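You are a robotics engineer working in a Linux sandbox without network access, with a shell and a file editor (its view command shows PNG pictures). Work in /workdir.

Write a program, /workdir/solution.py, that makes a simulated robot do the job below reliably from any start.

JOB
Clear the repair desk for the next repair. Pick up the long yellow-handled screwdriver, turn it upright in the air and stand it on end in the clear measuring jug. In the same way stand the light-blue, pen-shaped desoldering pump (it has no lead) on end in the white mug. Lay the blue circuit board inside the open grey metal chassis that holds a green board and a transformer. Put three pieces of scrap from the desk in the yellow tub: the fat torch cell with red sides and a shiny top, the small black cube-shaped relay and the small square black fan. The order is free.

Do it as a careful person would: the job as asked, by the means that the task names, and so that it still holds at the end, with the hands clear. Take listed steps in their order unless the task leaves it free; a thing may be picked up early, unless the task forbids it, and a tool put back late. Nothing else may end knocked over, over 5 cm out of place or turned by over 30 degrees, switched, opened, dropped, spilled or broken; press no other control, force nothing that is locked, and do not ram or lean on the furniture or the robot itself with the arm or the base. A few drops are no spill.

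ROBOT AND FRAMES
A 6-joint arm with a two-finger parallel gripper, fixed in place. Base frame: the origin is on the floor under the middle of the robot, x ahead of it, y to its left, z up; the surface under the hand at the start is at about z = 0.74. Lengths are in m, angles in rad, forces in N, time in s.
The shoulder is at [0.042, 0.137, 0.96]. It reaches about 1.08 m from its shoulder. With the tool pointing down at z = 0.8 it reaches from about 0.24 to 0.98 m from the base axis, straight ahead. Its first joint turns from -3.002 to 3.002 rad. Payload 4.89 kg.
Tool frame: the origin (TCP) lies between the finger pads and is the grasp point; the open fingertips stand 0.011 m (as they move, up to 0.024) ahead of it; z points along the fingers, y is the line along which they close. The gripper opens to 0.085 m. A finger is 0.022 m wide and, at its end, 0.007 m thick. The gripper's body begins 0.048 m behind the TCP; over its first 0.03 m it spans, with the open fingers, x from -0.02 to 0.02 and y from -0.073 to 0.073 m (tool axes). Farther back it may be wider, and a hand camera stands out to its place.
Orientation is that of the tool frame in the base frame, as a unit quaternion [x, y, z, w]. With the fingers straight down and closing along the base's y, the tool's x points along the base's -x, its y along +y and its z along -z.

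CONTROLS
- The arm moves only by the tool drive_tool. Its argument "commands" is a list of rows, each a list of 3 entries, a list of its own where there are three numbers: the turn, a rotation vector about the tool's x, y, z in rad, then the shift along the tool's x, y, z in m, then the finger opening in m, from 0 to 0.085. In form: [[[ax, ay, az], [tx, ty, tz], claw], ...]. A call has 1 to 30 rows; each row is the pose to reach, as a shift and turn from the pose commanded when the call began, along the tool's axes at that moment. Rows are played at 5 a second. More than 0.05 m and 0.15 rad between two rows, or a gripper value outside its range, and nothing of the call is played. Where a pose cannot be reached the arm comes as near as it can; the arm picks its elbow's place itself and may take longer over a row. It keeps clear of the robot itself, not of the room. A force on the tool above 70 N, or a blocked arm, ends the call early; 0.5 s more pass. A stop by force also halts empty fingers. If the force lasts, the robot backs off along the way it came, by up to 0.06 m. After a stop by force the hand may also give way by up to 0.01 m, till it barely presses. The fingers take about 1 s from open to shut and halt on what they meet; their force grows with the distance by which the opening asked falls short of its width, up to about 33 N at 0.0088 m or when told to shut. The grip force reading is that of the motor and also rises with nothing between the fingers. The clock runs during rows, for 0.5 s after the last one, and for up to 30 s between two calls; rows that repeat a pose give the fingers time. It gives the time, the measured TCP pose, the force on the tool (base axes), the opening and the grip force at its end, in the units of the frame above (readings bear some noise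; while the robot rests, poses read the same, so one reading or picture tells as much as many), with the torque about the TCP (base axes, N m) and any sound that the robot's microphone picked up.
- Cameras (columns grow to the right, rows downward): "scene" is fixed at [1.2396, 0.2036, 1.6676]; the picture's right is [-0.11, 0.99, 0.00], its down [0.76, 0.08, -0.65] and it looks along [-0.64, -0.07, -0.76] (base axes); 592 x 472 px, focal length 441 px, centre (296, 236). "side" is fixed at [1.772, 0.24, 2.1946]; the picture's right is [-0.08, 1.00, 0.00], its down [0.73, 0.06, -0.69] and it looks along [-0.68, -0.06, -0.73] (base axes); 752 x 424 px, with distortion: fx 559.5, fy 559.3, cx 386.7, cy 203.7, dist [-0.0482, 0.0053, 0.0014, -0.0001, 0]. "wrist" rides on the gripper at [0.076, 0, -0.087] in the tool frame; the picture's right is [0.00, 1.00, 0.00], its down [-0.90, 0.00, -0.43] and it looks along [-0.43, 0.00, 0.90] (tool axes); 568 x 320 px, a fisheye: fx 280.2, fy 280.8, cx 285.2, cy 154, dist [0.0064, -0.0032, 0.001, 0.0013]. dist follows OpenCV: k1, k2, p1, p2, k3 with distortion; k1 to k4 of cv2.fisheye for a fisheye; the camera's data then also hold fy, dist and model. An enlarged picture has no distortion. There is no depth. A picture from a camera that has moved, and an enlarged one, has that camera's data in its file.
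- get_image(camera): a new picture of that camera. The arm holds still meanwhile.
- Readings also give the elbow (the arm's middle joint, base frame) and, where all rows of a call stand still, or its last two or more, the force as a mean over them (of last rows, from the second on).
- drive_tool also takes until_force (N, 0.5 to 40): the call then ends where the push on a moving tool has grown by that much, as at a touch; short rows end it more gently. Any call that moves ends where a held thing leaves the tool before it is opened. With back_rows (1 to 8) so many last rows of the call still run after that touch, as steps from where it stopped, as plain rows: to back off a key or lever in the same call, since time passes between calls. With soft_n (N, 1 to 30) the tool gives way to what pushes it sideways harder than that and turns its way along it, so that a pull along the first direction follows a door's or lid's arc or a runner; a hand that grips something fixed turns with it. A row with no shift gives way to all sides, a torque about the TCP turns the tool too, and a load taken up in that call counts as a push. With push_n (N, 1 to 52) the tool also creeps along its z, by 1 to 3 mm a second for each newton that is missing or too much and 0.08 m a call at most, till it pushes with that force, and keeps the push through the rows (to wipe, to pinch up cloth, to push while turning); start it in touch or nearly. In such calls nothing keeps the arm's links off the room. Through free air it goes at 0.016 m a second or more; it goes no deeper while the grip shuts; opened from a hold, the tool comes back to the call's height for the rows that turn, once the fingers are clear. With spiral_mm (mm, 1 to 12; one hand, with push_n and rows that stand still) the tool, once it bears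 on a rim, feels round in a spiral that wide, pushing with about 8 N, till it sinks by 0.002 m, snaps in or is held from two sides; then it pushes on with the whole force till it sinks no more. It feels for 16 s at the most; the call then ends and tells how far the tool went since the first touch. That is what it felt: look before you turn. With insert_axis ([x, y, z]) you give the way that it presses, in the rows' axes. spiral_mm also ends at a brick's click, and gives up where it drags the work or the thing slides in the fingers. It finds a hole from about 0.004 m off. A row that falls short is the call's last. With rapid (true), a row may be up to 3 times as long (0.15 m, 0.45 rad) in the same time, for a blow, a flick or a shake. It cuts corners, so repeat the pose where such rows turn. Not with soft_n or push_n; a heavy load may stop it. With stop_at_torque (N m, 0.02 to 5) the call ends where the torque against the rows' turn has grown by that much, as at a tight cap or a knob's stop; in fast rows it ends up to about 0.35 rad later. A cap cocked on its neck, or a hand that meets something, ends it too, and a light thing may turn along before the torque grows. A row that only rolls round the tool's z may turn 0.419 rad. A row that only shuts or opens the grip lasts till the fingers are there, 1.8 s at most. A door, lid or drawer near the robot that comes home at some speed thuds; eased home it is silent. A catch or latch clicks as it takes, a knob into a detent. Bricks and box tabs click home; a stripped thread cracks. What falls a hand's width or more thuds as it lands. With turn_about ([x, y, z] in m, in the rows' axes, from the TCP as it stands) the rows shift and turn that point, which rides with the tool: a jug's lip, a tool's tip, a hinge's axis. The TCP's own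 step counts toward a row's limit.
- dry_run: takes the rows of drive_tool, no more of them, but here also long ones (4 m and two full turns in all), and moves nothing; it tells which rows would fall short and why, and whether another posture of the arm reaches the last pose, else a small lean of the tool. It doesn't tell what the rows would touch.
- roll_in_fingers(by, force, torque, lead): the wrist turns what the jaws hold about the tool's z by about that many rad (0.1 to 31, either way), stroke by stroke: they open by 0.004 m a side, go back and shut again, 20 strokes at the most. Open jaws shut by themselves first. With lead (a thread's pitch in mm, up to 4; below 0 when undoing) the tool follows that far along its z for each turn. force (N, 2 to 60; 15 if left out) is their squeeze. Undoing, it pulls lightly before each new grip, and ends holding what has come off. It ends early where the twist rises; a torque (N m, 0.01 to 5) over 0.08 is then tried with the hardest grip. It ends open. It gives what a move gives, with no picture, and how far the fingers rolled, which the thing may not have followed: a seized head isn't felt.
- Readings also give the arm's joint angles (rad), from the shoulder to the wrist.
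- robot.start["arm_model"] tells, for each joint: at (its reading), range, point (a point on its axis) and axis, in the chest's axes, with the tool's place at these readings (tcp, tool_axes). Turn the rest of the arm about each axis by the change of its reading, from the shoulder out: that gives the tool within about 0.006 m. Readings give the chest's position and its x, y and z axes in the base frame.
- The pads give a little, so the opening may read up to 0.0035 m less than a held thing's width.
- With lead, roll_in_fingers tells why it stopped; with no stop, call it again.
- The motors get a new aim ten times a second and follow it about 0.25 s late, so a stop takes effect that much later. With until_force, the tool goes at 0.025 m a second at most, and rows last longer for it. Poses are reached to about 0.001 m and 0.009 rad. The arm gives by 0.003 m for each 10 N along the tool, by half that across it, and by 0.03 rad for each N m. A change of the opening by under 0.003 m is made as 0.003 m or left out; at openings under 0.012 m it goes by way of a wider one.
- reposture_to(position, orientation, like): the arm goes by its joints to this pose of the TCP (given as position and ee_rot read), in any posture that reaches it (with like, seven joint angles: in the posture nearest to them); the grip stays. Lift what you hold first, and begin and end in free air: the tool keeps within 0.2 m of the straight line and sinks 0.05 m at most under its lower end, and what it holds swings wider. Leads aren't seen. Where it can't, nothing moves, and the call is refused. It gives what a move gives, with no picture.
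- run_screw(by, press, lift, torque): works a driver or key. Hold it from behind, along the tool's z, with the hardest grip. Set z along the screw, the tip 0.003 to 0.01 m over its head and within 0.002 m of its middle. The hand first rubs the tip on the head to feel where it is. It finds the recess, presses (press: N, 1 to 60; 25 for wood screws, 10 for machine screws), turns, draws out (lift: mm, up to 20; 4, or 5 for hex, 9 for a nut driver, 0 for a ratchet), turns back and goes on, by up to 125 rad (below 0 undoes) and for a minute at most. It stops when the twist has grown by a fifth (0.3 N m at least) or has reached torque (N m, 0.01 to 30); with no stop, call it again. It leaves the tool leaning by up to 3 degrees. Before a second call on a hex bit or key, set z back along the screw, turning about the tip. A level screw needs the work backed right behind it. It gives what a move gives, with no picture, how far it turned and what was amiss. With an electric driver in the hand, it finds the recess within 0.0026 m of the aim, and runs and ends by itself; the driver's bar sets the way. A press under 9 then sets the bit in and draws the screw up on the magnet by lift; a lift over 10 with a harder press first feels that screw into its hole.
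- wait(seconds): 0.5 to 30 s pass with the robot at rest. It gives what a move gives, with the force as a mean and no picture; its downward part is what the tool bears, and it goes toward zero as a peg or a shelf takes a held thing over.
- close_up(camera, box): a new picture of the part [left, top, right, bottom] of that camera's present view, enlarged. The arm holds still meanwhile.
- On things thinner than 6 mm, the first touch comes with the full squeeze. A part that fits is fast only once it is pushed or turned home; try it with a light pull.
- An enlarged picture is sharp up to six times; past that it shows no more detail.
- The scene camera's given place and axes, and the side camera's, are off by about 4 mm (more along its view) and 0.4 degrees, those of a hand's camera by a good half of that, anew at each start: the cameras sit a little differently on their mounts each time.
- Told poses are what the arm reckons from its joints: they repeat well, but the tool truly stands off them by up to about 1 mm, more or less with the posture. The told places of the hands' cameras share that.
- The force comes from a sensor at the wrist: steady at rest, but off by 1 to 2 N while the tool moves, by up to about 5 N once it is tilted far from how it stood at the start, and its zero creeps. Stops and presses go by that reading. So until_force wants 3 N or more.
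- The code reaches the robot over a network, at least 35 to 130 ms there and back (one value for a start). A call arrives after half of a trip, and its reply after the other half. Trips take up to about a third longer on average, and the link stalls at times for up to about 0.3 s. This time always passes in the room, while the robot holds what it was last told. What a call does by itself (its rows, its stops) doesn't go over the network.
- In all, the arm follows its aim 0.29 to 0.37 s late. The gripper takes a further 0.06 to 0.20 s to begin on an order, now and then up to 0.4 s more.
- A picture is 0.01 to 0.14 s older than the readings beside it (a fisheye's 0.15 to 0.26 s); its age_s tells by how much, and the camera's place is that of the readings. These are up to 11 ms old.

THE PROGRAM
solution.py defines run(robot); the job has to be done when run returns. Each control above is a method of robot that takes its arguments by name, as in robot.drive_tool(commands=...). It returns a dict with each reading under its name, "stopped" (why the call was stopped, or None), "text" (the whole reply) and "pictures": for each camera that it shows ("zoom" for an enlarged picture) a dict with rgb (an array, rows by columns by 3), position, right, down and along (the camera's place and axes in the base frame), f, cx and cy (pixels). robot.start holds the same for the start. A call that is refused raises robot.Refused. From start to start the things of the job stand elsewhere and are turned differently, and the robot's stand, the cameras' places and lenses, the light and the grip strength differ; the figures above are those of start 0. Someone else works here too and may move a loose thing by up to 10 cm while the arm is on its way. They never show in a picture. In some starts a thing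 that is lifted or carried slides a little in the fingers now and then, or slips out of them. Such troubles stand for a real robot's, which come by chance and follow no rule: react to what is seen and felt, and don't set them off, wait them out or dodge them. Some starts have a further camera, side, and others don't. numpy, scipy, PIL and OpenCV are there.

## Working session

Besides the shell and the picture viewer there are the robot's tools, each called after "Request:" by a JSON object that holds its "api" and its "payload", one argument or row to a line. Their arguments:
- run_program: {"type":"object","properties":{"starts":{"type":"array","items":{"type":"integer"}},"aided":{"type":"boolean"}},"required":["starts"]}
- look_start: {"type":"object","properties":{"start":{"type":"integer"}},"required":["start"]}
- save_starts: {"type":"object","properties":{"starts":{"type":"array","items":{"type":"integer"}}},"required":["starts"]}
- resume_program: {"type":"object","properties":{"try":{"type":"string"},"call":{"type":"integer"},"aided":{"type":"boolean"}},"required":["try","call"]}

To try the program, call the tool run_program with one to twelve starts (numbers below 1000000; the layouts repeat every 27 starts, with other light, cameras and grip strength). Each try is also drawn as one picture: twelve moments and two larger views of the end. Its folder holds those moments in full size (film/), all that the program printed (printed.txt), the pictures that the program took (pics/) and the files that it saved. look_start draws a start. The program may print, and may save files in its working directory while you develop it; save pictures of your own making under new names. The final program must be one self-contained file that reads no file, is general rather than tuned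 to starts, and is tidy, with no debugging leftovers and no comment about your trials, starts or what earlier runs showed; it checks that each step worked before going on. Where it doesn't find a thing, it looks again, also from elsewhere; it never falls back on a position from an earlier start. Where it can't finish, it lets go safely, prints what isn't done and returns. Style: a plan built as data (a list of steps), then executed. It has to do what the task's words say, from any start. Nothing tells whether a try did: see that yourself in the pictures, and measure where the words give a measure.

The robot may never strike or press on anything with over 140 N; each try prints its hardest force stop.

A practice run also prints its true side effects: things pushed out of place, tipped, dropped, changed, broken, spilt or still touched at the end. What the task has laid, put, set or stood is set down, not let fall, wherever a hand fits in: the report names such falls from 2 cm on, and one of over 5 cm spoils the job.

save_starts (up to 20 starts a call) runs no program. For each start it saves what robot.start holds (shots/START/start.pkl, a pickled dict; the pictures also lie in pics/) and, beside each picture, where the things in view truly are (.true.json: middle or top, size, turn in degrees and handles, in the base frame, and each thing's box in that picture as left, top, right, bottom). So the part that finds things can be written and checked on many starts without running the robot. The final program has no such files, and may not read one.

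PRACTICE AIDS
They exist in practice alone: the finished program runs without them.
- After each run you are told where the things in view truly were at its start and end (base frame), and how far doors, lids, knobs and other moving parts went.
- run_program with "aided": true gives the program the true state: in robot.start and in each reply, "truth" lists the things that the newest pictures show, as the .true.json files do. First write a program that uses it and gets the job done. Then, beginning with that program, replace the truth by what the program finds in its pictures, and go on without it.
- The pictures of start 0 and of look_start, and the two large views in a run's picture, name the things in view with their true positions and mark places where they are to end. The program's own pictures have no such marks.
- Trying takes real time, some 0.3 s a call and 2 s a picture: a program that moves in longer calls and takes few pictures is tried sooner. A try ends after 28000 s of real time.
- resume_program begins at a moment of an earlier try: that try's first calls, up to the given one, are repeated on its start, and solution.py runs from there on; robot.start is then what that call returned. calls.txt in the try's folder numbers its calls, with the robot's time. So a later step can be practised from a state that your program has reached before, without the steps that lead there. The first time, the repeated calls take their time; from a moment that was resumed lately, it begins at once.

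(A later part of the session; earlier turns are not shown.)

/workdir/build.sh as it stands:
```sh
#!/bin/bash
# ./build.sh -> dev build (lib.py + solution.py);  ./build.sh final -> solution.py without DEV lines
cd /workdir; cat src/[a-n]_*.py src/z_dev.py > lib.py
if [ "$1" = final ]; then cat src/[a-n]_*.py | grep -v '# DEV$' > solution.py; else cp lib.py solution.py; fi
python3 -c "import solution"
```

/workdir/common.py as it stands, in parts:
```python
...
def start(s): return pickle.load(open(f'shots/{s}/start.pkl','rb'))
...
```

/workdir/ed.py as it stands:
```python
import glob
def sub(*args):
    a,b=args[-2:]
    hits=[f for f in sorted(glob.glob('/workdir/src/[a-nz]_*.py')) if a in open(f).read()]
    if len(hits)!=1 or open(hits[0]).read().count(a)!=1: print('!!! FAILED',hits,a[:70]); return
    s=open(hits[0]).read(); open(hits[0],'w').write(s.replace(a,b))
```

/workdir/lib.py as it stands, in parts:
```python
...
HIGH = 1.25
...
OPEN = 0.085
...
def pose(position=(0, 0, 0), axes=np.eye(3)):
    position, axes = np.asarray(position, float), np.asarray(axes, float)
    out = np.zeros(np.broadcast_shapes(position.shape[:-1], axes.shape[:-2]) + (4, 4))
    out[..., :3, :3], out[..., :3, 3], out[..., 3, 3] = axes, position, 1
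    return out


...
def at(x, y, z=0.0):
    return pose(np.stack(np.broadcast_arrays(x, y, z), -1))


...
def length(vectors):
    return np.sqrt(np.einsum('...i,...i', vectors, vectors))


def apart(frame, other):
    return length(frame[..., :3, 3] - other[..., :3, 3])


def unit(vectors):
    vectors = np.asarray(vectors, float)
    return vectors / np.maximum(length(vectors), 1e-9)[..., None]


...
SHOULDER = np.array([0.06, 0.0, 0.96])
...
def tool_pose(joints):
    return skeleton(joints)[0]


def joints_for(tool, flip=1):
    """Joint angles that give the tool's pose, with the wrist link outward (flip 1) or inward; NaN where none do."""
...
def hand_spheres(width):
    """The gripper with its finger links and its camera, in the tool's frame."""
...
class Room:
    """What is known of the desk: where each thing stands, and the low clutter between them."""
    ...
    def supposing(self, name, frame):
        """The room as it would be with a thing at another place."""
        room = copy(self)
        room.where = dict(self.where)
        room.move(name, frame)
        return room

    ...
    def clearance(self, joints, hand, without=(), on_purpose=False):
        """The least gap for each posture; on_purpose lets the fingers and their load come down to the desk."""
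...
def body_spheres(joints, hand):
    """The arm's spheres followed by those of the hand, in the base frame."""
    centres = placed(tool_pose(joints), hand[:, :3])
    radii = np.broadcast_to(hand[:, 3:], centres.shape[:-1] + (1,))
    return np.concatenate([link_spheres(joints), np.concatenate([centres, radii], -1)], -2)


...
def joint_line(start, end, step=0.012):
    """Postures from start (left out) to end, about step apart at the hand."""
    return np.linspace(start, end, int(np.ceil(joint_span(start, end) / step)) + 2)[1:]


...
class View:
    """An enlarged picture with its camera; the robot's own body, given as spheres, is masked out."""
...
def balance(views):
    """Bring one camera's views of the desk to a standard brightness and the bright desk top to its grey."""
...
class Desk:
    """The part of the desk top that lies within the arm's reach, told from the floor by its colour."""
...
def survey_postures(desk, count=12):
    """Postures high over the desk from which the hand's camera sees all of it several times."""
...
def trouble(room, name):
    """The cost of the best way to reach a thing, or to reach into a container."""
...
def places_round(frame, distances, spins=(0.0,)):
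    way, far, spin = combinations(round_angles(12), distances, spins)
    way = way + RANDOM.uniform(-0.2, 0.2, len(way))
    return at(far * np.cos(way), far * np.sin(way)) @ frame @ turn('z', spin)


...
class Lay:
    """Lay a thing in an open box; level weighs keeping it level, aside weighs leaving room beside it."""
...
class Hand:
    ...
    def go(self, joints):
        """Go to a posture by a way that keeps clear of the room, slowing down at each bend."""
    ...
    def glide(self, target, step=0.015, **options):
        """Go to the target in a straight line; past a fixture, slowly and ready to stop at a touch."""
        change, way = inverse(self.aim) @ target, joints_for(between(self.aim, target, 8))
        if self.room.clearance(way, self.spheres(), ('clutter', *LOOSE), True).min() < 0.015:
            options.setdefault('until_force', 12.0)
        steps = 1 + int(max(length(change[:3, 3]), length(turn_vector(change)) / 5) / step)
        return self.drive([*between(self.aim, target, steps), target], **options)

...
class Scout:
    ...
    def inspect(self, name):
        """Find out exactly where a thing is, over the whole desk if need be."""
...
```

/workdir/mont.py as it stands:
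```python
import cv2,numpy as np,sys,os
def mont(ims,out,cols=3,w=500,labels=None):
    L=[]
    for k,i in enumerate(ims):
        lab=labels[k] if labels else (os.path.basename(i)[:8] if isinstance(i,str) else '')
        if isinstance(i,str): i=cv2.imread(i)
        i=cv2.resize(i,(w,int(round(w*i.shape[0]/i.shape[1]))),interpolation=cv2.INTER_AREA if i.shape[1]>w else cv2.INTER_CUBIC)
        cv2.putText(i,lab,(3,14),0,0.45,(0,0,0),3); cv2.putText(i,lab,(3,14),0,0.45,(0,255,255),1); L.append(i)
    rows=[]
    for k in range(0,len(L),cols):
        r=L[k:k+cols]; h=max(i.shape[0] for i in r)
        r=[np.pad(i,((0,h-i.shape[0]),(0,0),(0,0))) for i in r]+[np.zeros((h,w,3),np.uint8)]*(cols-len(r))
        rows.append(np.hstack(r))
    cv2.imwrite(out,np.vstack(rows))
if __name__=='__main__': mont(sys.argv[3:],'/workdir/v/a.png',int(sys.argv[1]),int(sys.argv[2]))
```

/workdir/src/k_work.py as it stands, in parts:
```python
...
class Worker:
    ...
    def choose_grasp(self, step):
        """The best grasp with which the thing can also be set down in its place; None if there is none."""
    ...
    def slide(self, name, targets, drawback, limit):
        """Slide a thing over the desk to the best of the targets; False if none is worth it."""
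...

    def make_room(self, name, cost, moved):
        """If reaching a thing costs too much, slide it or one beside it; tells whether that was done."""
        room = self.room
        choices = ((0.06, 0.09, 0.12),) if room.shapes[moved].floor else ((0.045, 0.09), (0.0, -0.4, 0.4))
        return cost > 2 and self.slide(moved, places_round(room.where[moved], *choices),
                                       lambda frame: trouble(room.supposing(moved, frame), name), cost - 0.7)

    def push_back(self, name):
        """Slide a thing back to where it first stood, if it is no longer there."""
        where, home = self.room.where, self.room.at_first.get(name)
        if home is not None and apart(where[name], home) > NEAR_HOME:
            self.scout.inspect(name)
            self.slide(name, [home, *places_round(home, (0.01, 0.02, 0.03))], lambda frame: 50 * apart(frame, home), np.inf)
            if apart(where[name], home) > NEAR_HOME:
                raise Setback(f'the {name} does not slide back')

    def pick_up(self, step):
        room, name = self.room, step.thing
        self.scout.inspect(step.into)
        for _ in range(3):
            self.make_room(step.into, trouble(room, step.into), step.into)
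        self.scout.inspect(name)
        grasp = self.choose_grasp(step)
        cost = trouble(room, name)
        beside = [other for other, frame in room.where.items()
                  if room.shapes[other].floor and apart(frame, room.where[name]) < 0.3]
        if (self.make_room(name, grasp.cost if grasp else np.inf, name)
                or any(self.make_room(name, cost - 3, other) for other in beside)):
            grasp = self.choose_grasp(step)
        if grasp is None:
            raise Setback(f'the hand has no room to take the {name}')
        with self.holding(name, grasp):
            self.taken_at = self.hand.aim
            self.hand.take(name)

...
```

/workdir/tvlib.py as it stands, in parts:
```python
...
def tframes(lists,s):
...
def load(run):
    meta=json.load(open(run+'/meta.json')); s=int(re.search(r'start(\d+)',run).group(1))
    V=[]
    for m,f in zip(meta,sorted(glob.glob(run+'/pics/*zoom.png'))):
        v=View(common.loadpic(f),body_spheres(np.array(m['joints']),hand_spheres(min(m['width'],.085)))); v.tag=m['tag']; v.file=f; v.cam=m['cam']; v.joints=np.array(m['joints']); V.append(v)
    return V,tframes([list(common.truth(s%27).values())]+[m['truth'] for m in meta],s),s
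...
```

```bash
cd /workdir && cat > tmp.py <<'E'
s=open('src/k_work.py').read(); a=s.index("    def make_room("); b=s.index("    def push_back")
s=s[:a]+'''    def make_room(self, step, grasp):
        """Slide the container, the thing or what stands beside it, if the hand lacks room; tells whether that was done."""
        room = self.room
        taking, placing, effort = trouble(room, step.thing), trouble(room, step.into), grasp.cost if grasp else np.inf

        def drawback(moved, frame):
            return sum(trouble(room.supposing(moved, frame), name) for name in (step.thing, step.into))

        options = [(step.into, taking - 0.7)] * bool(placing > 2) + [(step.thing, effort - 0.7)] * bool(effort > 2)
        options += [(name, taking - 3.7) for name, frame in room.where.items()
                    if taking > 5 and room.shapes[name].floor and apart(frame, room.where[step.thing]) < 0.3]
        for moved, limit in options:
            ways = ((0.06, 0.09, 0.12, 0.15),) if room.shapes[moved].floor else ((0.045, 0.09), (0.0, -0.4, 0.4))
            if self.slide(moved, places_round(room.where[moved], *ways), partial(drawback, moved), limit + placing):
                return True
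        return False

'''+s[b:]
a=s.index("    def pick_up("); b=s.index("        if grasp is None:")
s=s[:a]+'''    def pick_up(self, step):
        name = step.thing
        self.scout.inspect(step.into)
        for slides_left in (2, 1, 0):
            self.scout.inspect(name)
            grasp = self.choose_grasp(step)
            if not (slides_left and self.make_room(step, grasp)):
                break
'''+s[b:]
open('src/k_work.py','w').write(s)
E
python3 tmp.py; ./build.sh; cat > t10.py <<'E'
from tm import *
S=list(range(40))+list(range(200,260))
for s in S:
    st=common.start(s); J=np.delete(st['joint angles'],2); T=pose(st['position'],Rotation.from_quat(st['ee_rot']).as_matrix())
    room=Room(); room.where=tframes([],s%27); H=hand_spheres(OPEN)
    v=View(st['pictures']['scene'],body_spheres(J,H)); balance([v]); P=survey_postures(Desk([v])); P=P[::1 if J[0]<P[:,0].mean() else -1]
    r=length((T[:3,3]-SHOULDER)[:2]); R=joints_for(at(0,0,HIGH-T[2,3])@T)
    g=room.clearance(np.concatenate([joint_line(a,b) for a,b in zip(P,P[1:])]),H).min()
    g0=room.clearance(joint_line(R,P[0]),H).min() if not np.isnan(R[0]) else -1
    if r>.66 or r<.3 or g<.03 or g0<.03 or T[2,2]>-.99 or J[4]<0: print(s,'r%.2f z%.2f'%(r,T[2,3]),J.round(1),'%.3f %.3f %.3f'%(room.clearance(J,H)[0],g0,g))
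E
OMP_NUM_THREADS=1 python3 t10.py
```

```text
10 r0.43 z1.05 [-1.5 -0.2  2.   1.8  1.6 -1.5] 0.060 0.024 0.026
28 r0.60 z1.07 [-0.9  0.2  1.5  1.7  1.6 -0.9] 0.060 0.060 0.025
217 r0.60 z1.12 [-1.5  0.2  1.4  1.6  1.6 -1.5] 0.060 0.023 0.026
253 r0.52 z1.05 [-1.7  0.   1.8  1.8  1.6 -1.7] 0.033 0.027 0.028
```

```bash
cd /workdir && head -3 runs/024_start118/calls.txt | cut -c1-200; head -2 runs/024_start118/log.txt; python3 - <<'E'
from tvlib import *
for s in (10,37,226,253): print(s,common.start(s)['position'],common.start(s)['joint angles'])
m=json.load(open('runs/024_start118/meta.json')); print(tool_pose(np.array(m[0]['joints']))[:3,3],m[0]['t'],tool_pose(np.array(m[-1]['joints']))[:3,3])
import glob; print(sorted(glob.glob('runs/024_start118/film/*'))[:3])
R=[(round(float(length((np.array(common.start(s)['position'])-SHOULDER)[:2])),2),round(common.start(s)['position'][2],2)) for s in list(range(40))+list(range(200,260))]; print(np.percentile(R,(0,5,50,95,100),axis=0).T)
a=sorted(glob.glob('runs/024_start118/film/*')); cv2.imwrite('v/a.png',np.hstack([cv2.resize(cv2.imread(a[k]),(560,420)) for k in (0,11)]))
E
```

```text
1 4.3 s drive_tool
2 10.1 s drive_tool
3 10.2 s close_up
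0 #-1 LEAN 0.100
0 #-1 stop 4.3 the arm fell short [-0.200 -0.400 0.200] [-0.142 -0.762 1.177] 0.085
10 [0.2196, -0.398, 1.0512] [-1.508, -0.18, 0.0, 1.969, 1.791, 1.569, -1.508]
37 [0.6201, -0.1452, 1.1174] [-0.487, 0.169, 0.0, 1.452, 1.621, 1.571, -0.487]
226 [0.539, -0.1602, 1.1292] [-0.592, -0.01, 0.0, 1.616, 1.606, 1.571, -0.59]
253 [0.1283, -0.5131, 1.0542] [-1.7, 0.042, 0.0, 1.756, 1.798, 1.571, -1.7]
[ 0.07578735 -0.65980477  1.2505658 ] 10.1 [ 0.21792387 -0.28238459  0.91453588]
['runs/024_start118/film/00_0s.png', 'runs/024_start118/film/01_21s.png', 'runs/024_start118/film/02_37s.png']
[[0.38   0.43   0.505  0.59   0.62  ]
 [1.03   1.04   1.09   1.1305 1.14  ]]
```

View /workdir/v/a.png

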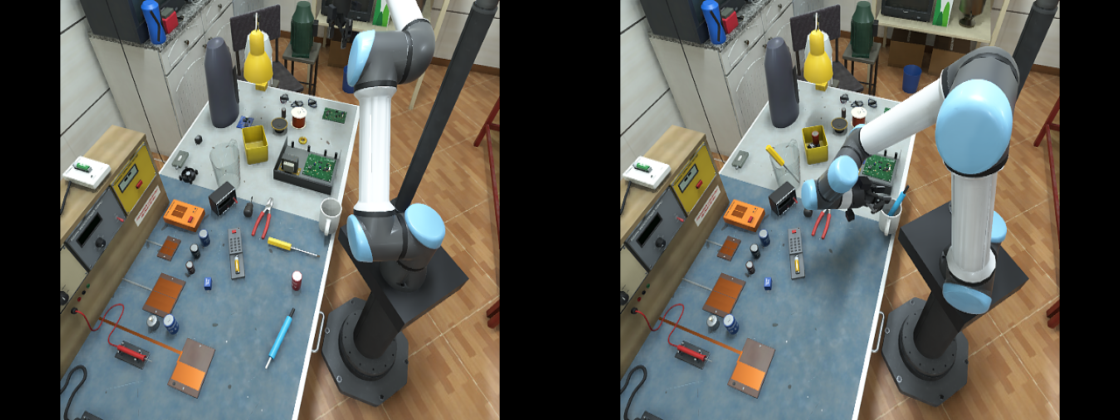

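```bash
cd /workdir && cat > tmp.py <<'E'
from ed import sub
sub("""        self.aim, self.order, self.load, self.held = self.measured, OPEN, None, None
""","""        self.aim, self.order, self.load, self.held = self.measured, OPEN, None, None
        outward = unit((self.aim[:3, 3] - SHOULDER)[:2])
        self.rest = pose((*SHOULDER[:2] + 0.48 * outward, HIGH), self.aim[:3, :3])
""")
sub("hand.glide(at(0, 0, HIGH - hand.aim[2, 3]) @ hand.aim, 0.035)","hand.go(joints_for(hand.rest))")
sub("""        self.rest = joints_for(at(0, 0, HIGH - self.hand.aim[2, 3]) @ self.hand.aim)
""","")
sub("self.hand.go(self.rest)","self.hand.go(joints_for(self.hand.rest))")
E
python3 tmp.py; ./build.sh
```

```text
(no output)
```

Request:
{"api": "run_program", "payload": {
  "starts": [133,134,122,124,125,119,115,114],
  "aided": true
}}

```text
start 133: the program ran to its end; ended at 503 s after 214 calls; force stops 0; side effects: none; picture: runs/025_start133/film.png
truly, at the start (base frame, m): red torch cell middle [0.188, 0.434, 0.771], turned 115.0 degrees; flat cell tub middle [0.892, 0.25, 0.78], turned 137.0 degrees; blunt flat screwdriver middle [0.254, 0.339, 0.75], turned -135.0 degrees; jug top [0.638, 0.452, 0.744], turned -45.0 degrees; desoldering pump middle [0.053, 0.536, 0.75], turned -137.0 degrees; test mug top [0.373, 0.256, 0.747], turned -31.0 degrees; circuit board middle [0.706, 0.257, 0.747], turned 157.0 degrees; open receiver chassis middle [0.513, 0.089, 0.772], turned -130.0 degrees; relay middle [0.715, 0.633, 0.752], turned 136.0 degrees; salvaged fan middle [0.824, 0.387, 0.75], turned -175.0 degrees; yellow clamp lamp top switch middle [0.869, 0.184, 1.153], turned to -0.0 degrees (shut 0.0, open 44.0); test mug middle [0.389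, 0.247, 0.787], turned -31.0 degrees; ring choke middle [0.693, 0.045, 0.747], turned 139.0 degrees; speaker driver middle [0.814, 0.112, 0.757], turned -84.0 degrees; thick copper wire spool middle [0.806, 0.005, 0.77], turned 4.0 degrees; measuring jug middle [0.648, 0.442, 0.812], turned -45.0 degrees
truly, at the end (base frame, m): red torch cell middle [0.873, 0.271, 0.794], turned -147.0 degrees; flat cell tub middle [0.879, 0.263, 0.78], turned 138.0 degrees; blunt flat screwdriver middle [0.646, 0.45, 0.83], turned 177.0 degrees; jug top [0.638, 0.452, 0.744], turned -45.0 degrees; desoldering pump middle [0.379, 0.272, 0.824], turned -106.0 degrees; test mug top [0.373, 0.256, 0.747], turned -31.0 degrees; circuit board middle [0.439, 0.073, 0.752], turned 143.0 degrees; open receiver chassis middle [0.513, 0.089, 0.772], turned -130.0 degrees; relay middle [0.855, 0.246, 0.776], turned 134.0 degrees; salvaged fan middle [0.872, 0.265, 0.754], turned -27.0 degrees; yellow clamp lamp top switch middle [0.869, 0.184, 1.153], turned to -0.0 degrees (shut 0.0, open 44.0)
truly, parts that move: yellow clamp lamp top switch turns from 0 (shut) to 44 (open) degrees: -0 at the start, -0 to -0 on the way, -0 at the end; capacitor tester test button slides from 0 (shut) to 3 (open) mm: -0 at the start, -0 to -0 on the way, -0 at the end; remote tester power switch turns from 0 (shut) to 44 (open) degrees: -0 at the start, -0 to -0 on the way, -0 at the end; second salvaged fan rotor turns from 0 (shut) to 360 (open) degrees: -0 at the start, -5.4 to -0 on the way, -5.4 at the end; capacitor discharger discharge button slides from 0 (shut) to 3 (open) mm: -0 at the start, -0 to -0 on the way, -0 at the end; open-backed remote power button slides from 0 (shut) to 3 (open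) mm: -0 at the start, -0 to -0 on the way, -0 at the end

start 134: the program ran to its end; ended at 510 s after 211 calls; force stops 0; side effects: none; picture: runs/025_start134/film.png
truly, at the start (base frame, m): red torch cell middle [0.275, 0.664, 0.771], turned 129.0 degrees; flat cell tub middle [0.75, 0.311, 0.78], turned -45.0 degrees; blunt flat screwdriver middle [0.258, 0.424, 0.75], turned 144.0 degrees; jug top [0.673, 0.487, 0.744], turned -45.0 degrees; desoldering pump middle [0.243, 0.278, 0.75], turned 148.0 degrees; test mug top [0.368, 0.297, 0.747], turned -45.0 degrees; circuit board middle [0.928, 0.251, 0.747], turned 31.0 degrees; open receiver chassis middle [0.535, 0.163, 0.772], turned 34.0 degrees; relay middle [0.919, 0.395, 0.752], turned 108.0 degrees; salvaged fan middle [0.76, 0.644, 0.75], turned 88.0 degrees; yellow clamp lamp top switch middle [0.905, 0.219, 1.153], turned to -0.0 degrees (shut 0.0, open 44.0); ring choke middle [0.728, 0.08, 0.747], turned 139.0 degrees; thick copper wire spool middle [0.842, 0.04, 0.77], turned 4.0 degrees; circuit board middle [0.805, -0.159, 0.747], turned 45.0 degrees
truly, at the end (base frame, m): red torch cell middle [0.719, 0.333, 0.792], turned 122.0 degrees; flat cell tub middle [0.748, 0.313, 0.78], turned -45.0 degrees; blunt flat screwdriver middle [0.679, 0.493, 0.83], turned -142.0 degrees; jug top [0.673, 0.487, 0.744], turned -45.0 degrees; desoldering pump middle [0.356, 0.31, 0.824], turned -49.0 degrees; circuit board middle [0.614, 0.164, 0.751], turned -148.0 degrees; open receiver chassis middle [0.535, 0.163, 0.772], turned 34.0 degrees; relay middle [0.756, 0.296, 0.776], turned -26.0 degrees; salvaged fan middle [0.758, 0.31, 0.754], turned -136.0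 degrees; yellow clamp lamp top switch middle [0.905, 0.219, 1.153], turned to -0.0 degrees (shut 0.0, open 44.0)
truly, parts that move: yellow clamp lamp top switch turns from 0 (shut) to 44 (open) degrees: -0 at the start, -0 to -0 on the way, -0 at the end; remote tester power switch turns from 0 (shut) to 44 (open) degrees: -0 at the start, -0 to -0 on the way, -0 at the end; second salvaged fan rotor turns from 0 (shut) to 360 (open) degrees: -0 at the start, -4.2 to -0 on the way, -4.2 at the end; capacitor discharger discharge button slides from 0 (shut) to 3 (open) mm: -0 at the start, -0 to -0 on the way, -0 at the end; open-backed remote power button slides from 0 (shut) to 3 (open) mm: -0 at the start, -0 to -0 on the way, -0 at the end; repair desk right drawer slides from 0 (shut) to 390 (open) mm: 0 at the start, 0 to 0 on the way, 0 at the end

start 122: the program ran to its end; ended at 498 s after 215 calls; force stops 0; side effects: none; picture: runs/025_start122/film.png
truly, at the start (base frame, m): red torch cell middle [0.244, 0.555, 0.771], turned -46.0 degrees; flat cell tub middle [0.604, -0.029, 0.78], turned 48.0 degrees; blunt flat screwdriver middle [0.23, 0.41, 0.75], turned 102.0 degrees; jug top [0.671, 0.168, 0.744], turned -90.0 degrees; desoldering pump middle [0.307, 0.486, 0.75], turned 100.0 degrees; test mug top [0.336, 0.336, 0.747], turned -87.0 degrees; circuit board middle [0.806, -0.032, 0.747], turned 172.0 degrees; open receiver chassis middle [0.36, 0.015, 0.772], turned -82.0 degrees; relay middle [0.783, 0.211, 0.752], turned -168.0 degrees; salvaged fan middle [0.947, 0.02, 0.75], turned 103.0 degrees; test mug middle [0.337, 0.318, 0.787], turned -87.0 degrees; yellow penlight cell middle [0.496, 0.484,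 0.759], turned -152.0 degrees; pliers middle [0.457, 0.274, 0.748], turned -90.0 degrees; open-backed remote middle [0.52, 0.44, 0.751], turned -152.0 degrees; open-backed remote power button middle [0.553, 0.378, 0.764], slid to -0.0 (shut 0.0, open 0.003); stubby screwdriver middle [0.54, 0.25, 0.756], turned -80.0 degrees
truly, at the end (base frame, m): red torch cell middle [0.576, -0.028, 0.795], turned -83.0 degrees; flat cell tub middle [0.604, -0.029, 0.78], turned 48.0 degrees; blunt flat screwdriver middle [0.675, 0.162, 0.83], turned 143.0 degrees; jug top [0.67, 0.168, 0.744], turned -91.0 degrees; desoldering pump middle [0.324, 0.358, 0.834], turned -54.0 degrees; test mug top [0.336, 0.336, 0.747], turned -87.0 degrees; circuit board middle [0.322, -0.057, 0.751], turned 103.0 degrees; open receiver chassis middle [0.36, 0.015, 0.772], turned -82.0 degrees; relay middle [0.625, -0.005, 0.776], turned 11.0 degrees; salvaged fan middle [0.605, -0.019, 0.754], turned 134.0 degrees
truly, parts that move: open-backed remote power button slides from 0 (shut) to 3 (open) mm: -0 at the start, -0 to -0 on the way, -0 at the end; capacitor tester test button slides from 0 (shut) to 3 (open) mm: -0 at the start, -0 to -0 on the way, -0 at the end; bench power supply power switch turns from 0 (shut) to 44 (open) degrees: -0 at the start, -0 to -0 on the way, -0 at the end; yellow clamp lamp top switch turns from 0 (shut) to 44 (open) degrees: -0 at the start, -0 to -0 on the way, -0 at the end; second salvaged fan rotor turns from 0 (shut) to 360 (open) degrees: -0 at the start, -0 to 0.2 on the way, 0.2 at the end; remote tester power switch turns from 0 (shut) to 44 (open) degrees: -0 at the start, -0 to -0 on the way, -0 at the end; repair desk right drawer slides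 from 0 (shut) to 390 (open) mm: 0 at the start, 0 to 0 on the way, 0 at the end; capacitor discharger discharge button slides from 0 (shut) to 3 (open) mm: -0 at the start, -0 to -0 on the way, -0 at the end

start 124: the program ran to its end; ended at 417 s after 179 calls; force stops 0; side effects: none; picture: runs/025_start124/film.png
truly, at the start (base frame, m): red torch cell middle [0.534, 0.431, 0.771], turned 139.0 degrees; flat cell tub middle [0.65, -0.16, 0.78], turned -90.0 degrees; blunt flat screwdriver middle [0.408, 0.304, 0.75], turned 91.0 degrees; jug top [0.721, 0.018, 0.744], turned -90.0 degrees; desoldering pump middle [0.276, 0.427, 0.75], turned 53.0 degrees; test mug top [0.35, 0.073, 0.747], turned 106.0 degrees; circuit board middle [0.843, -0.155, 0.747], turned 54.0 degrees; open receiver chassis middle [0.41, -0.135, 0.772], turned -82.0 degrees; relay middle [0.742, -0.274, 0.752], turned -79.0 degrees; salvaged fan middle [1.014, -0.135, 0.75], turned 45.0 degrees; ring choke middle [0.472, -0.309, 0.747], turned 94.0 degrees; yellow clamp lamp top switch middle [0.695, -0.335, 1.153], turned to -0.0 degrees (shut 0.0, open 44.0); thick copper wire spool middle [0.523, -0.417, 0.77], turned -41.0 degrees; circuit board middle [0.357, -0.532, 0.747], turned 0.0 degrees; speaker driver middle [0.605, -0.347, 0.757], turned -129.0 degrees; medium capacitor middle [0.611, -0.441, 0.76], turned 46.0 degrees
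truly, at the end (base frame, m): red torch cell middle [0.636, -0.142, 0.795], turned 52.0 degrees; flat cell tub middle [0.65, -0.16, 0.78], turned -90.0 degrees; blunt flat screwdriver middle [0.728, 0.022, 0.83], turned -165.0 degrees; jug top [0.72, 0.018, 0.744], turned -90.0 degrees; desoldering pump middle [0.341, 0.058, 0.825], turned 46.0 degrees; circuit board middle [0.431, -0.118, 0.768], turned 51.0 degrees; open receiver chassis middle [0.41, -0.135, 0.772], turned -82.0 degrees; relay middle [0.664, -0.188, 0.776], turned -56.0 degrees; salvaged fan middle [0.66, -0.169, 0.754], turned -90.0 degrees; yellow clamp lamp top switch middle [0.695, -0.335, 1.153], turned to -0.0 degrees (shut 0.0, open 44.0)
truly, parts that move: yellow clamp lamp top switch turns from 0 (shut) to 44 (open) degrees: -0 at the start, -0 to -0 on the way, -0 at the end; capacitor tester test button slides from 0 (shut) to 3 (open) mm: -0 at the start, -0 to -0 on the way, -0 at the end; bench power supply power switch turns from 0 (shut) to 44 (open) degrees: -0 at the start, -0 to -0 on the way, -0 at the end; remote tester power switch turns from 0 (shut) to 44 (open) degrees: -0 at the start, -0 to -0 on the way, -0 at the end; second salvaged fan rotor turns from 0 (shut) to 360 (open) degrees: -0 at the start, -0.1 to -0 on the way, -0.1 at the end; open-backed remote power button slides from 0 (shut) to 3 (open) mm: -0 at the start, -0 to -0 on the way, -0 at the end; repair desk right drawer slides from 0 (shut) to 390 (open) mm: 0 at the start, 0 to 0 on the way, 0 at the end; capacitor discharger discharge button slides from 0 (shut) to 3 (open) mm: -0 at the start, -0 to -0 on the way, -0 at the end

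start 125: the program ran to its end; ended at 444 s after 190 calls; force stops 0; side effects: none; picture: runs/025_start125/film.png
truly, at the start (base frame, m): red torch cell middle [0.179, 0.39, 0.771], turned -44.0 degrees; flat cell tub middle [0.753, 0.309, 0.78], turned 130.0 degrees; blunt flat screwdriver middle [0.143, 0.357, 0.75], turned -48.0 degrees; jug top [0.567, 0.452, 0.744], turned -45.0 degrees; desoldering pump middle [-0.006, 0.525, 0.75], turned 117.0 degrees; circuit board middle [0.643, 0.582, 0.747], turned 34.0 degrees; open receiver chassis middle [0.416, 0.029, 0.772], turned -47.0 degrees; relay middle [0.884, 0.433, 0.752], turned 97.0 degrees; salvaged fan middle [0.886, 0.565, 0.75], turned 48.0 degrees; pliers middle [0.342, 0.376, 0.748], turned -45.0 degrees; test mug middle [0.254, 0.199, 0.787], turned 171.0 degrees; open-backed remote power button middle [0.336, 0.517, 0.764], slid to -0.0 (shut 0.0, open 0.003); yellow penlight cell middle [0.22, 0.552, 0.759], turned -107.0 degrees; open-backed remote middle [0.269, 0.537, 0.751], turned -107.0 degrees; stubby screwdriver middle [0.417, 0.417, 0.756], turned -35.0 degrees; remote tester middle [0.474, 0.509, 0.777], turned -70.0 degrees
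truly, at the end (base frame, m): red torch cell middle [0.729, 0.332, 0.775], turned -150.0 degrees; flat cell tub middle [0.753, 0.309, 0.78], turned 130.0 degrees; blunt flat screwdriver middle [0.574, 0.447, 0.83], turned 146.0 degrees; jug top [0.567, 0.452, 0.744], turned -45.0 degrees; desoldering pump middle [0.268, 0.18, 0.825], turned 83.0 degrees; circuit board middle [0.433, -0.059, 0.751], turned 47.0 degrees; open receiver chassis middle [0.416, 0.029, 0.772], turned -47.0 degrees; relay middle [0.771, 0.301, 0.776], turned 88.0 degrees; salvaged fan middle [0.768, 0.304, 0.754], turned 60.0 degrees
truly, parts that move: open-backed remote power button slides from 0 (shut) to 3 (open) mm: -0 at the start, -0 to -0 on the way, -0 at the end; capacitor tester test button slides from 0 (shut) to 3 (open) mm: -0 at the start, -0 to -0 on the way, -0 at the end; bench power supply power switch turns from 0 (shut) to 44 (open) degrees: -0 at the start, -0 to -0 on the way, -0 at the end; yellow clamp lamp top switch turns from 0 (shut) to 44 (open) degrees: -0 at the start, -0 to -0 on the way, -0 at the end; second salvaged fan rotor turns from 0 (shut) to 360 (open) degrees: -0 at the start, -0 to 0.6 on the way, 0.6 at the end; capacitor discharger discharge button slides from 0 (shut) to 3 (open) mm: -0 at the start, -0 to -0 on the way, -0 at the end; remote tester power switch turns from 0 (shut) to 44 (open) degrees: -0 at the start, -0 to -0 on the way, -0 at the end; repair desk right drawer slides from 0 (shut) to 390 (open) mm: 0 at the start, 0 to 0 on the way, 0 at the end

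start 119: the program ran to its end; ended at 445 s after 191 calls; force stops 0; side effects: none; picture: runs/025_start119/film.png
truly, at the start (base frame, m): red torch cell middle [0.03, 0.585, 0.771], turned -166.0 degrees; flat cell tub middle [0.699, 0.31, 0.78], turned 6.0 degrees; blunt flat screwdriver middle [0.193, 0.253, 0.75], turned 120.0 degrees; jug top [0.61, 0.463, 0.744], turned 46.0 degrees; desoldering pump middle [0.009, 0.464, 0.75], turned -28.0 degrees; test mug top [0.234, 0.354, 0.747], turned 129.0 degrees; circuit board middle [0.856, 0.433, 0.747], turned -39.0 degrees; open receiver chassis middle [0.436, 0.117, 0.772], turned 133.0 degrees; relay middle [0.578, 0.643, 0.752], turned 86.0 degrees; salvaged fan middle [0.74, 0.607, 0.75], turned -20.0 degrees; yellow clamp lamp top switch middle [0.834, 0.219, 1.153], turned to -0.0 degrees (shut 0.0, open 44.0); test mug middle [0.223, 0.368, 0.787], turned 129.0 degrees; pliers middle [0.377, 0.411, 0.748], turned -45.0 degrees; stubby screwdriver middle [0.453, 0.453, 0.756], turned -35.0 degrees; measuring jug middle [0.62, 0.474, 0.812], turned 46.0 degrees; remote tester power switch middle [0.484, 0.499, 0.771], turned to -0.0 degrees (shut 0.0, open 44.0)
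truly, at the end (base frame, m): red torch cell middle [0.699, 0.317, 0.794], turned 82.0 degrees; flat cell tub middle [0.699, 0.31, 0.78], turned 6.0 degrees; blunt flat screwdriver middle [0.61, 0.471, 0.83], turned -87.0 degrees; jug top [0.61, 0.463, 0.744], turned 46.0 degrees; desoldering pump middle [0.244, 0.332, 0.834], turned 117.0 degrees; test mug top [0.234, 0.354, 0.747], turned 129.0 degrees; circuit board middle [0.43, 0.206, 0.751], turned 146.0 degrees; open receiver chassis middle [0.436, 0.117, 0.772], turned 133.0 degrees; relay middle [0.738, 0.309, 0.762], turned 164.0 degrees; salvaged fan middle [0.691, 0.318, 0.754], turned 6.0 degrees; yellow clamp lamp top switch middle [0.834, 0.219, 1.153], turned to -0.0 degrees (shut 0.0, open 44.0)
truly, parts that move: yellow clamp lamp top switch turns from 0 (shut) to 44 (open) degrees: -0 at the start, -0 to -0 on the way, -0 at the end; remote tester power switch turns from 0 (shut) to 44 (open) degrees: -0 at the start, -0 to -0 on the way, -0 at the end; capacitor tester test button slides from 0 (shut) to 3 (open) mm: -0 at the start, -0 to -0 on the way, -0 at the end; second salvaged fan rotor turns from 0 (shut) to 360 (open) degrees: -0 at the start, -0.9 to 9.4 on the way, 9.4 at the end; capacitor discharger discharge button slides from 0 (shut) to 3 (open) mm: -0 at the start, -0 to -0 on the way, -0 at the end; repair desk right drawer slides from 0 (shut) to 390 (open) mm: 0 at the start, 0 to 0 on the way, 0 at the end; open-backed remote power button slides from 0 (shut) to 3 (open) mm: -0 at the start, -0 to -0 on the way, -0 at the end

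start 115: the program ran to its end; ended at 417 s after 177 calls; force stops 0; side effects: none; picture: runs/025_start115/film.png
truly, at the start (base frame, m): red torch cell middle [0.242, 0.584, 0.771], turned 129.0 degrees; flat cell tub middle [0.585, -0.038, 0.78], turned 70.0 degrees; blunt flat screwdriver middle [0.264, 0.328, 0.75], turned -3.0 degrees; jug top [0.671, 0.168, 0.744], turned -90.0 degrees; desoldering pump middle [0.33, 0.585, 0.75], turned -71.0 degrees; test mug top [0.32, 0.25, 0.747], turned -90.0 degrees; circuit board middle [0.728, -0.111, 0.747], turned 72.0 degrees; open receiver chassis middle [0.36, 0.015, 0.772], turned -82.0 degrees; relay middle [0.752, -0.003, 0.752], turned -93.0 degrees; salvaged fan middle [0.842, -0.015, 0.75], turned 109.0 degrees; test mug middle [0.32, 0.232, 0.787], turned -90.0 degrees; pliers middle [0.457, 0.274, 0.748], turned -90.0 degrees; stubby screwdriver middle [0.54, 0.25, 0.756], turned -80.0 degrees; open-backed remote power button middle [0.553, 0.378, 0.764], slid to -0.0 (shut 0.0, open 0.003); remote tester power switch middle [0.596, 0.26, 0.771], turned to -0.0 degrees (shut 0.0, open 44.0); open-backed remote middle [0.52, 0.44, 0.751], turned -152.0 degrees
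truly, at the end (base frame, m): red torch cell middle [0.583, -0.067, 0.775], turned 1.0 degrees; flat cell tub middle [0.585, -0.038, 0.78], turned 70.0 degrees; blunt flat screwdriver middle [0.666, 0.176, 0.83], turned -50.0 degrees; jug top [0.671, 0.168, 0.744], turned -90.0 degrees; desoldering pump middle [0.318, 0.225, 0.834], turned 83.0 degrees; test mug top [0.32, 0.25, 0.747], turned -90.0 degrees; circuit board middle [0.32, -0.051, 0.752], turned 0.0 degrees; open receiver chassis middle [0.36, 0.015, 0.772], turned -82.0 degrees; relay middle [0.574, -0.009, 0.776], turned 173.0 degrees; salvaged fan middle [0.592, -0.019, 0.754], turned -15.0 degrees
truly, parts that move: open-backed remote power button slides from 0 (shut) to 3 (open) mm: -0 at the start, -0 to -0 on the way, -0 at the end; remote tester power switch turns from 0 (shut) to 44 (open) degrees: -0 at the start, -0 to -0 on the way, -0 at the end; capacitor tester test button slides from 0 (shut) to 3 (open) mm: -0 at the start, -0 to -0 on the way, -0 at the end; bench power supply power switch turns from 0 (shut) to 44 (open) degrees: -0 at the start, -0 to -0 on the way, -0 at the end; yellow clamp lamp top switch turns from 0 (shut) to 44 (open) degrees: -0 at the start, -0 to -0 on the way, -0 at the end; second salvaged fan rotor turns from 0 (shut) to 360 (open) degrees: 0 at the start, -0.4 to 0 on the way, -0.4 at the end; repair desk right drawer slides from 0 (shut) to 390 (open) mm: 0 at the start, 0 to 0 on the way, 0 at the end; capacitor discharger discharge button slides from 0 (shut) to 3 (open) mm: -0 at the start, -0 to -0 on the way, -0 at the end

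start 114: the program ran to its end; ended at 499 s after 207 calls; force stops 0; side effects: none; picture: runs/025_start114/film.png
truly, at the start (base frame, m): red torch cell middle [0.395, 0.341, 0.771], turned -45.0 degrees; flat cell tub middle [0.673, -0.286, 0.78], turned 135.0 degrees; blunt flat screwdriver middle [0.492, 0.239, 0.75], turned -86.0 degrees; jug top [0.771, -0.082, 0.744], turned -90.0 degrees; desoldering pump middle [0.3, 0.326, 0.75], turned -98.0 degrees; test mug top [0.38, -0.033, 0.747], turned 103.0 degrees; circuit board middle [0.79, -0.439, 0.747], turned -112.0 degrees; open receiver chassis middle [0.427, -0.243, 0.772], turned -6.0 degrees; relay middle [0.801, -0.325, 0.752], turned -105.0 degrees; salvaged fan middle [1.048, -0.312, 0.75], turned -92.0 degrees; yellow clamp lamp top switch middle [0.744, -0.435, 1.153], turned to -0.0 degrees (shut 0.0, open 44.0); measuring jug middle [0.771, -0.096, 0.812], turned -90.0 degrees; remote tester power switch middle [0.696, 0.01, 0.771], turned to -0.0 degrees (shut 0.0, open 44.0); stubby screwdriver middle [0.64, 0.0, 0.756], turned -80.0 degrees; remote tester middle [0.745, 0.025, 0.777], turned -115.0 degrees; pliers middle [0.557, 0.024, 0.748], turned -90.0 degrees
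truly, at the end (base frame, m): red torch cell middle [0.658, -0.279, 0.794], turned -29.0 degrees; flat cell tub middle [0.672, -0.286, 0.78], turned 135.0 degrees; blunt flat screwdriver middle [0.77, -0.09, 0.83], turned 97.0 degrees; jug top [0.77, -0.081, 0.744], turned -90.0 degrees; desoldering pump middle [0.384, -0.016, 0.825], turned -108.0 degrees; test mug top [0.38, -0.033, 0.747], turned 103.0 degrees; circuit board middle [0.41, -0.221, 0.768], turned -97.0 degrees; open receiver chassis middle [0.427, -0.243, 0.772], turned -6.0 degrees; relay middle [0.695, -0.316, 0.756], turned -135.0 degrees; salvaged fan middle [0.661, -0.284, 0.754], turned -43.0 degrees; yellow clamp lamp top switch middle [0.744, -0.435, 1.153], turned to -0.0 degrees (shut 0.0, open 44.0)
truly, parts that move: yellow clamp lamp top switch turns from 0 (shut) to 44 (open) degrees: -0 at the start, -0 to -0 on the way, -0 at the end; remote tester power switch turns from 0 (shut) to 44 (open) degrees: -0 at the start, -0 to -0 on the way, -0 at the end; capacitor tester test button slides from 0 (shut) to 3 (open) mm: -0 at the start, -0 to -0 on the way, -0 at the end; bench power supply power switch turns from 0 (shut) to 44 (open) degrees: -0 at the start, -0 to -0 on the way, -0 at the end; second salvaged fan rotor turns from 0 (shut) to 360 (open) degrees: 0 at the start, -0.3 to 35 on the way, 35 at the end; open-backed remote power button slides from 0 (shut) to 3 (open) mm: -0 at the start, -0 to -0 on the way, -0 at the end; repair desk right drawer slides from 0 (shut) to 390 (open) mm: 0 at the start, 0 to 0 on the way, 0 at the end; capacitor discharger discharge button slides from 0 (shut) to 3 (open) mm: -0 at the start, -0 to -0 on the way, -0 at the end
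```

```bash
cd /workdir; cat > tmp.py <<'E'
from ed import sub
sub("LEAN = 0.29\n","LEAN = 0.09\n")
sub("+ self.level * (2 - 2 * spots[:, 2, 2] + 6 * unsupported)","+ 2 * self.level * (1 - spots[:, 2, 2]) + self.firm * unsupported")
sub("Lay('board', 'chassis', level=6.0)","Lay('board', 'chassis', level=6.0, firm=36.0)")
sub('''"""Lay a thing in an open box; level weighs keeping it level, aside weighs leaving room beside it."""''','''"""Lay a thing in an open box; the weights favour its lying level, firm on what is under it, and to one side."""''')
sub("""    level: float = 1.0
""","""    level: float = 1.0
    firm: float = 0.0
""")
E
python3 tmp.py; ./build.sh; python3 lg.py 025 | cut -c1-150
```

```text
== 025_start114 lean 0.290 bo173 fa271 ce326 re375 sc435 pu491
#17 grasp [.680 -.070 -.730] .082 2.092 1.204
#17 SLIDE board 1.336 .623 [-.008 -.090]
#20 slid [.800 -.100 7.2]
#31 SLIDE fan inf .700 [-.042 .080]
#33 track fan [1] [3.6 4.1] .072
#33 SETBACK 206.6 the fan has been moved
#35 near fan 1 [[[1.029 -.222] .468] [[1.191 -.387] .171]]
#51 track tub [1] [6.1 -2.192] .626
#63 near jug 1 [[[.768 -.081] .488]]
#71 track jug [1] [-1.318 .778] .413
== 025_start115 lean 0.290 bo119 fa175 ce233 re282 sc357 pu412
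#48 load relay [.445 -.633 1.063] [.007 -.117 .002] .587 .496 .022
#60 track jug [2] [-1.608 1.940] .413
#60 down .006 [.300 1.500 2.100]
#71 track mug [2] [-1.041 -3.4] .421
== 025_start119 lean 0.290 bo124 fa175 ce236 re311 sc377 pu440
#32 track tub [1] [-6.1 -.981] .682
#45 track relay [1] [-25.1 6.3] .151
#45 SETBACK 257.2 the relay has been moved
#52 placing 2.363 [-.036 .014 .035] [-.101 -.049 .994] .006 [-.153 -.055 -.987]
#55 done? relay .402 [-.030 -.007 .044] [.291 .364 -.885]
#57 grasp [-.198 -.070 -.978] .047 2.058 None
#57 grasp [.198 .070 -.978] .047 2.061 None
#57 grasp [.293 -.140 -.946] .035 2.244 .159
#64 track jug [1] [-5.0 1.366] .520
#66 track jug [1] [-5.2 1.518] .519
== 025_start122 lean 0.290 bo153 fa209 ce268 re341 sc440 pu493
#19 track board [1] [-6.1 25.7] .143
#19 SETBACK 91.5 the board has been moved
#27 load board [1.460 .004 .502] [.068 .102 .009] .459 .304 .069
#55 stop 312.5 row 19: the arm was blocked (forearm on something outside); [.900 .300 .200] [.620 -.030 .842] .022
#55 down .036 [.900 .300 .200]
#62 grasp [-.199 -.000 -.980] .047 1.787 None
#62 grasp [.199 .000 -.980] .047 1.792 None
#62 grasp [.000 .140 -.990] .035 2.510 None
#62 grasp [-.000 -.140 -.990] .035 2.516 None
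#62 SLIDE screwdriver inf .000 [-.030 .085]
#65 slid [.000 .300 .400]
#78 grasp [.000 .000 -1.000] .043 .634 None
== 025_start124 lean 0.290 bo115 fa169 ce224 re292 sc355 pu411
#49 load relay [-1.487 .781 3.2] [-.034 -.125 -.005] .569 .444 .022
== 025_start125 lean 0.290 bo155 fa210 ce269 re320 sc383 pu438
#19 track board [1] [27.4 -9.5] .207
#19 SETBACK 96.0 the board has been moved
== 025_start133 lean 0.290 bo119 fa237 ce297 re346 sc443 pu497
#26 grasp [-.247 -.000 -.969] .083 .199 None
#26 grasp [.247 .000 -.969] .083 .221 None
#26 grasp [-.478 .070 -.875] .083 .787 None
#26 grasp [.478 -.070 -.875] .083 .807 None
#26 grasp [.000 .070 -.998] .083 1.581 6.2
#26 SLIDE tub 3.4 .509 [-.056 .070]
#29 slid [.100 -.500 .300]
#31 near fan 1 [[[.795 .421] .478]]
#55 placing 2.576 [.007 .031 .039] [-.062 .119 .991] .004 [-.002 -.064 -.998]
#59 SLIDE tub inf .360 [.044 -.058]
#62 slid [-.200 .400 -.600]
#72 load screwdriver [2.964 -.230 1.336] [-.003 -.081 .019] .647 .448 .024
#72 track jug [1] [6.0 .378] .598
#74 track jug [1] [5.8 .506] .593
#85 track mug [2] [-3.3 -.404] .392
== 025_start134 lean 0.290 bo140 fa193 ce250 re302 sc407 pu503
#15 cabinet [.644 .899] .396 2.294
#53 grasp [-.100 -.000 -.995] .047 .818 None
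#53 grasp [.100 .000 -.995] .047 .842 None
#53 grasp [.100 .000 -.995] .047 1.163 None
#53 SLIDE screwdriver inf .000 [-.044 .078]
#56 slid [-.100 .200 -.500]
#65 track jug [1] [7.2 1.997] .535
#67 track jug [1] [7.2 2.114] .535
#71 grasp [-.099 -.140 -.985] .031 4.9 1.754
#71 SLIDE pump 4.2 2.215 [-.009 .090]
#74 slid [-.500 2.500 -2.900]
#76 grasp [.000 .000 -1.000] .043 .615 None
```

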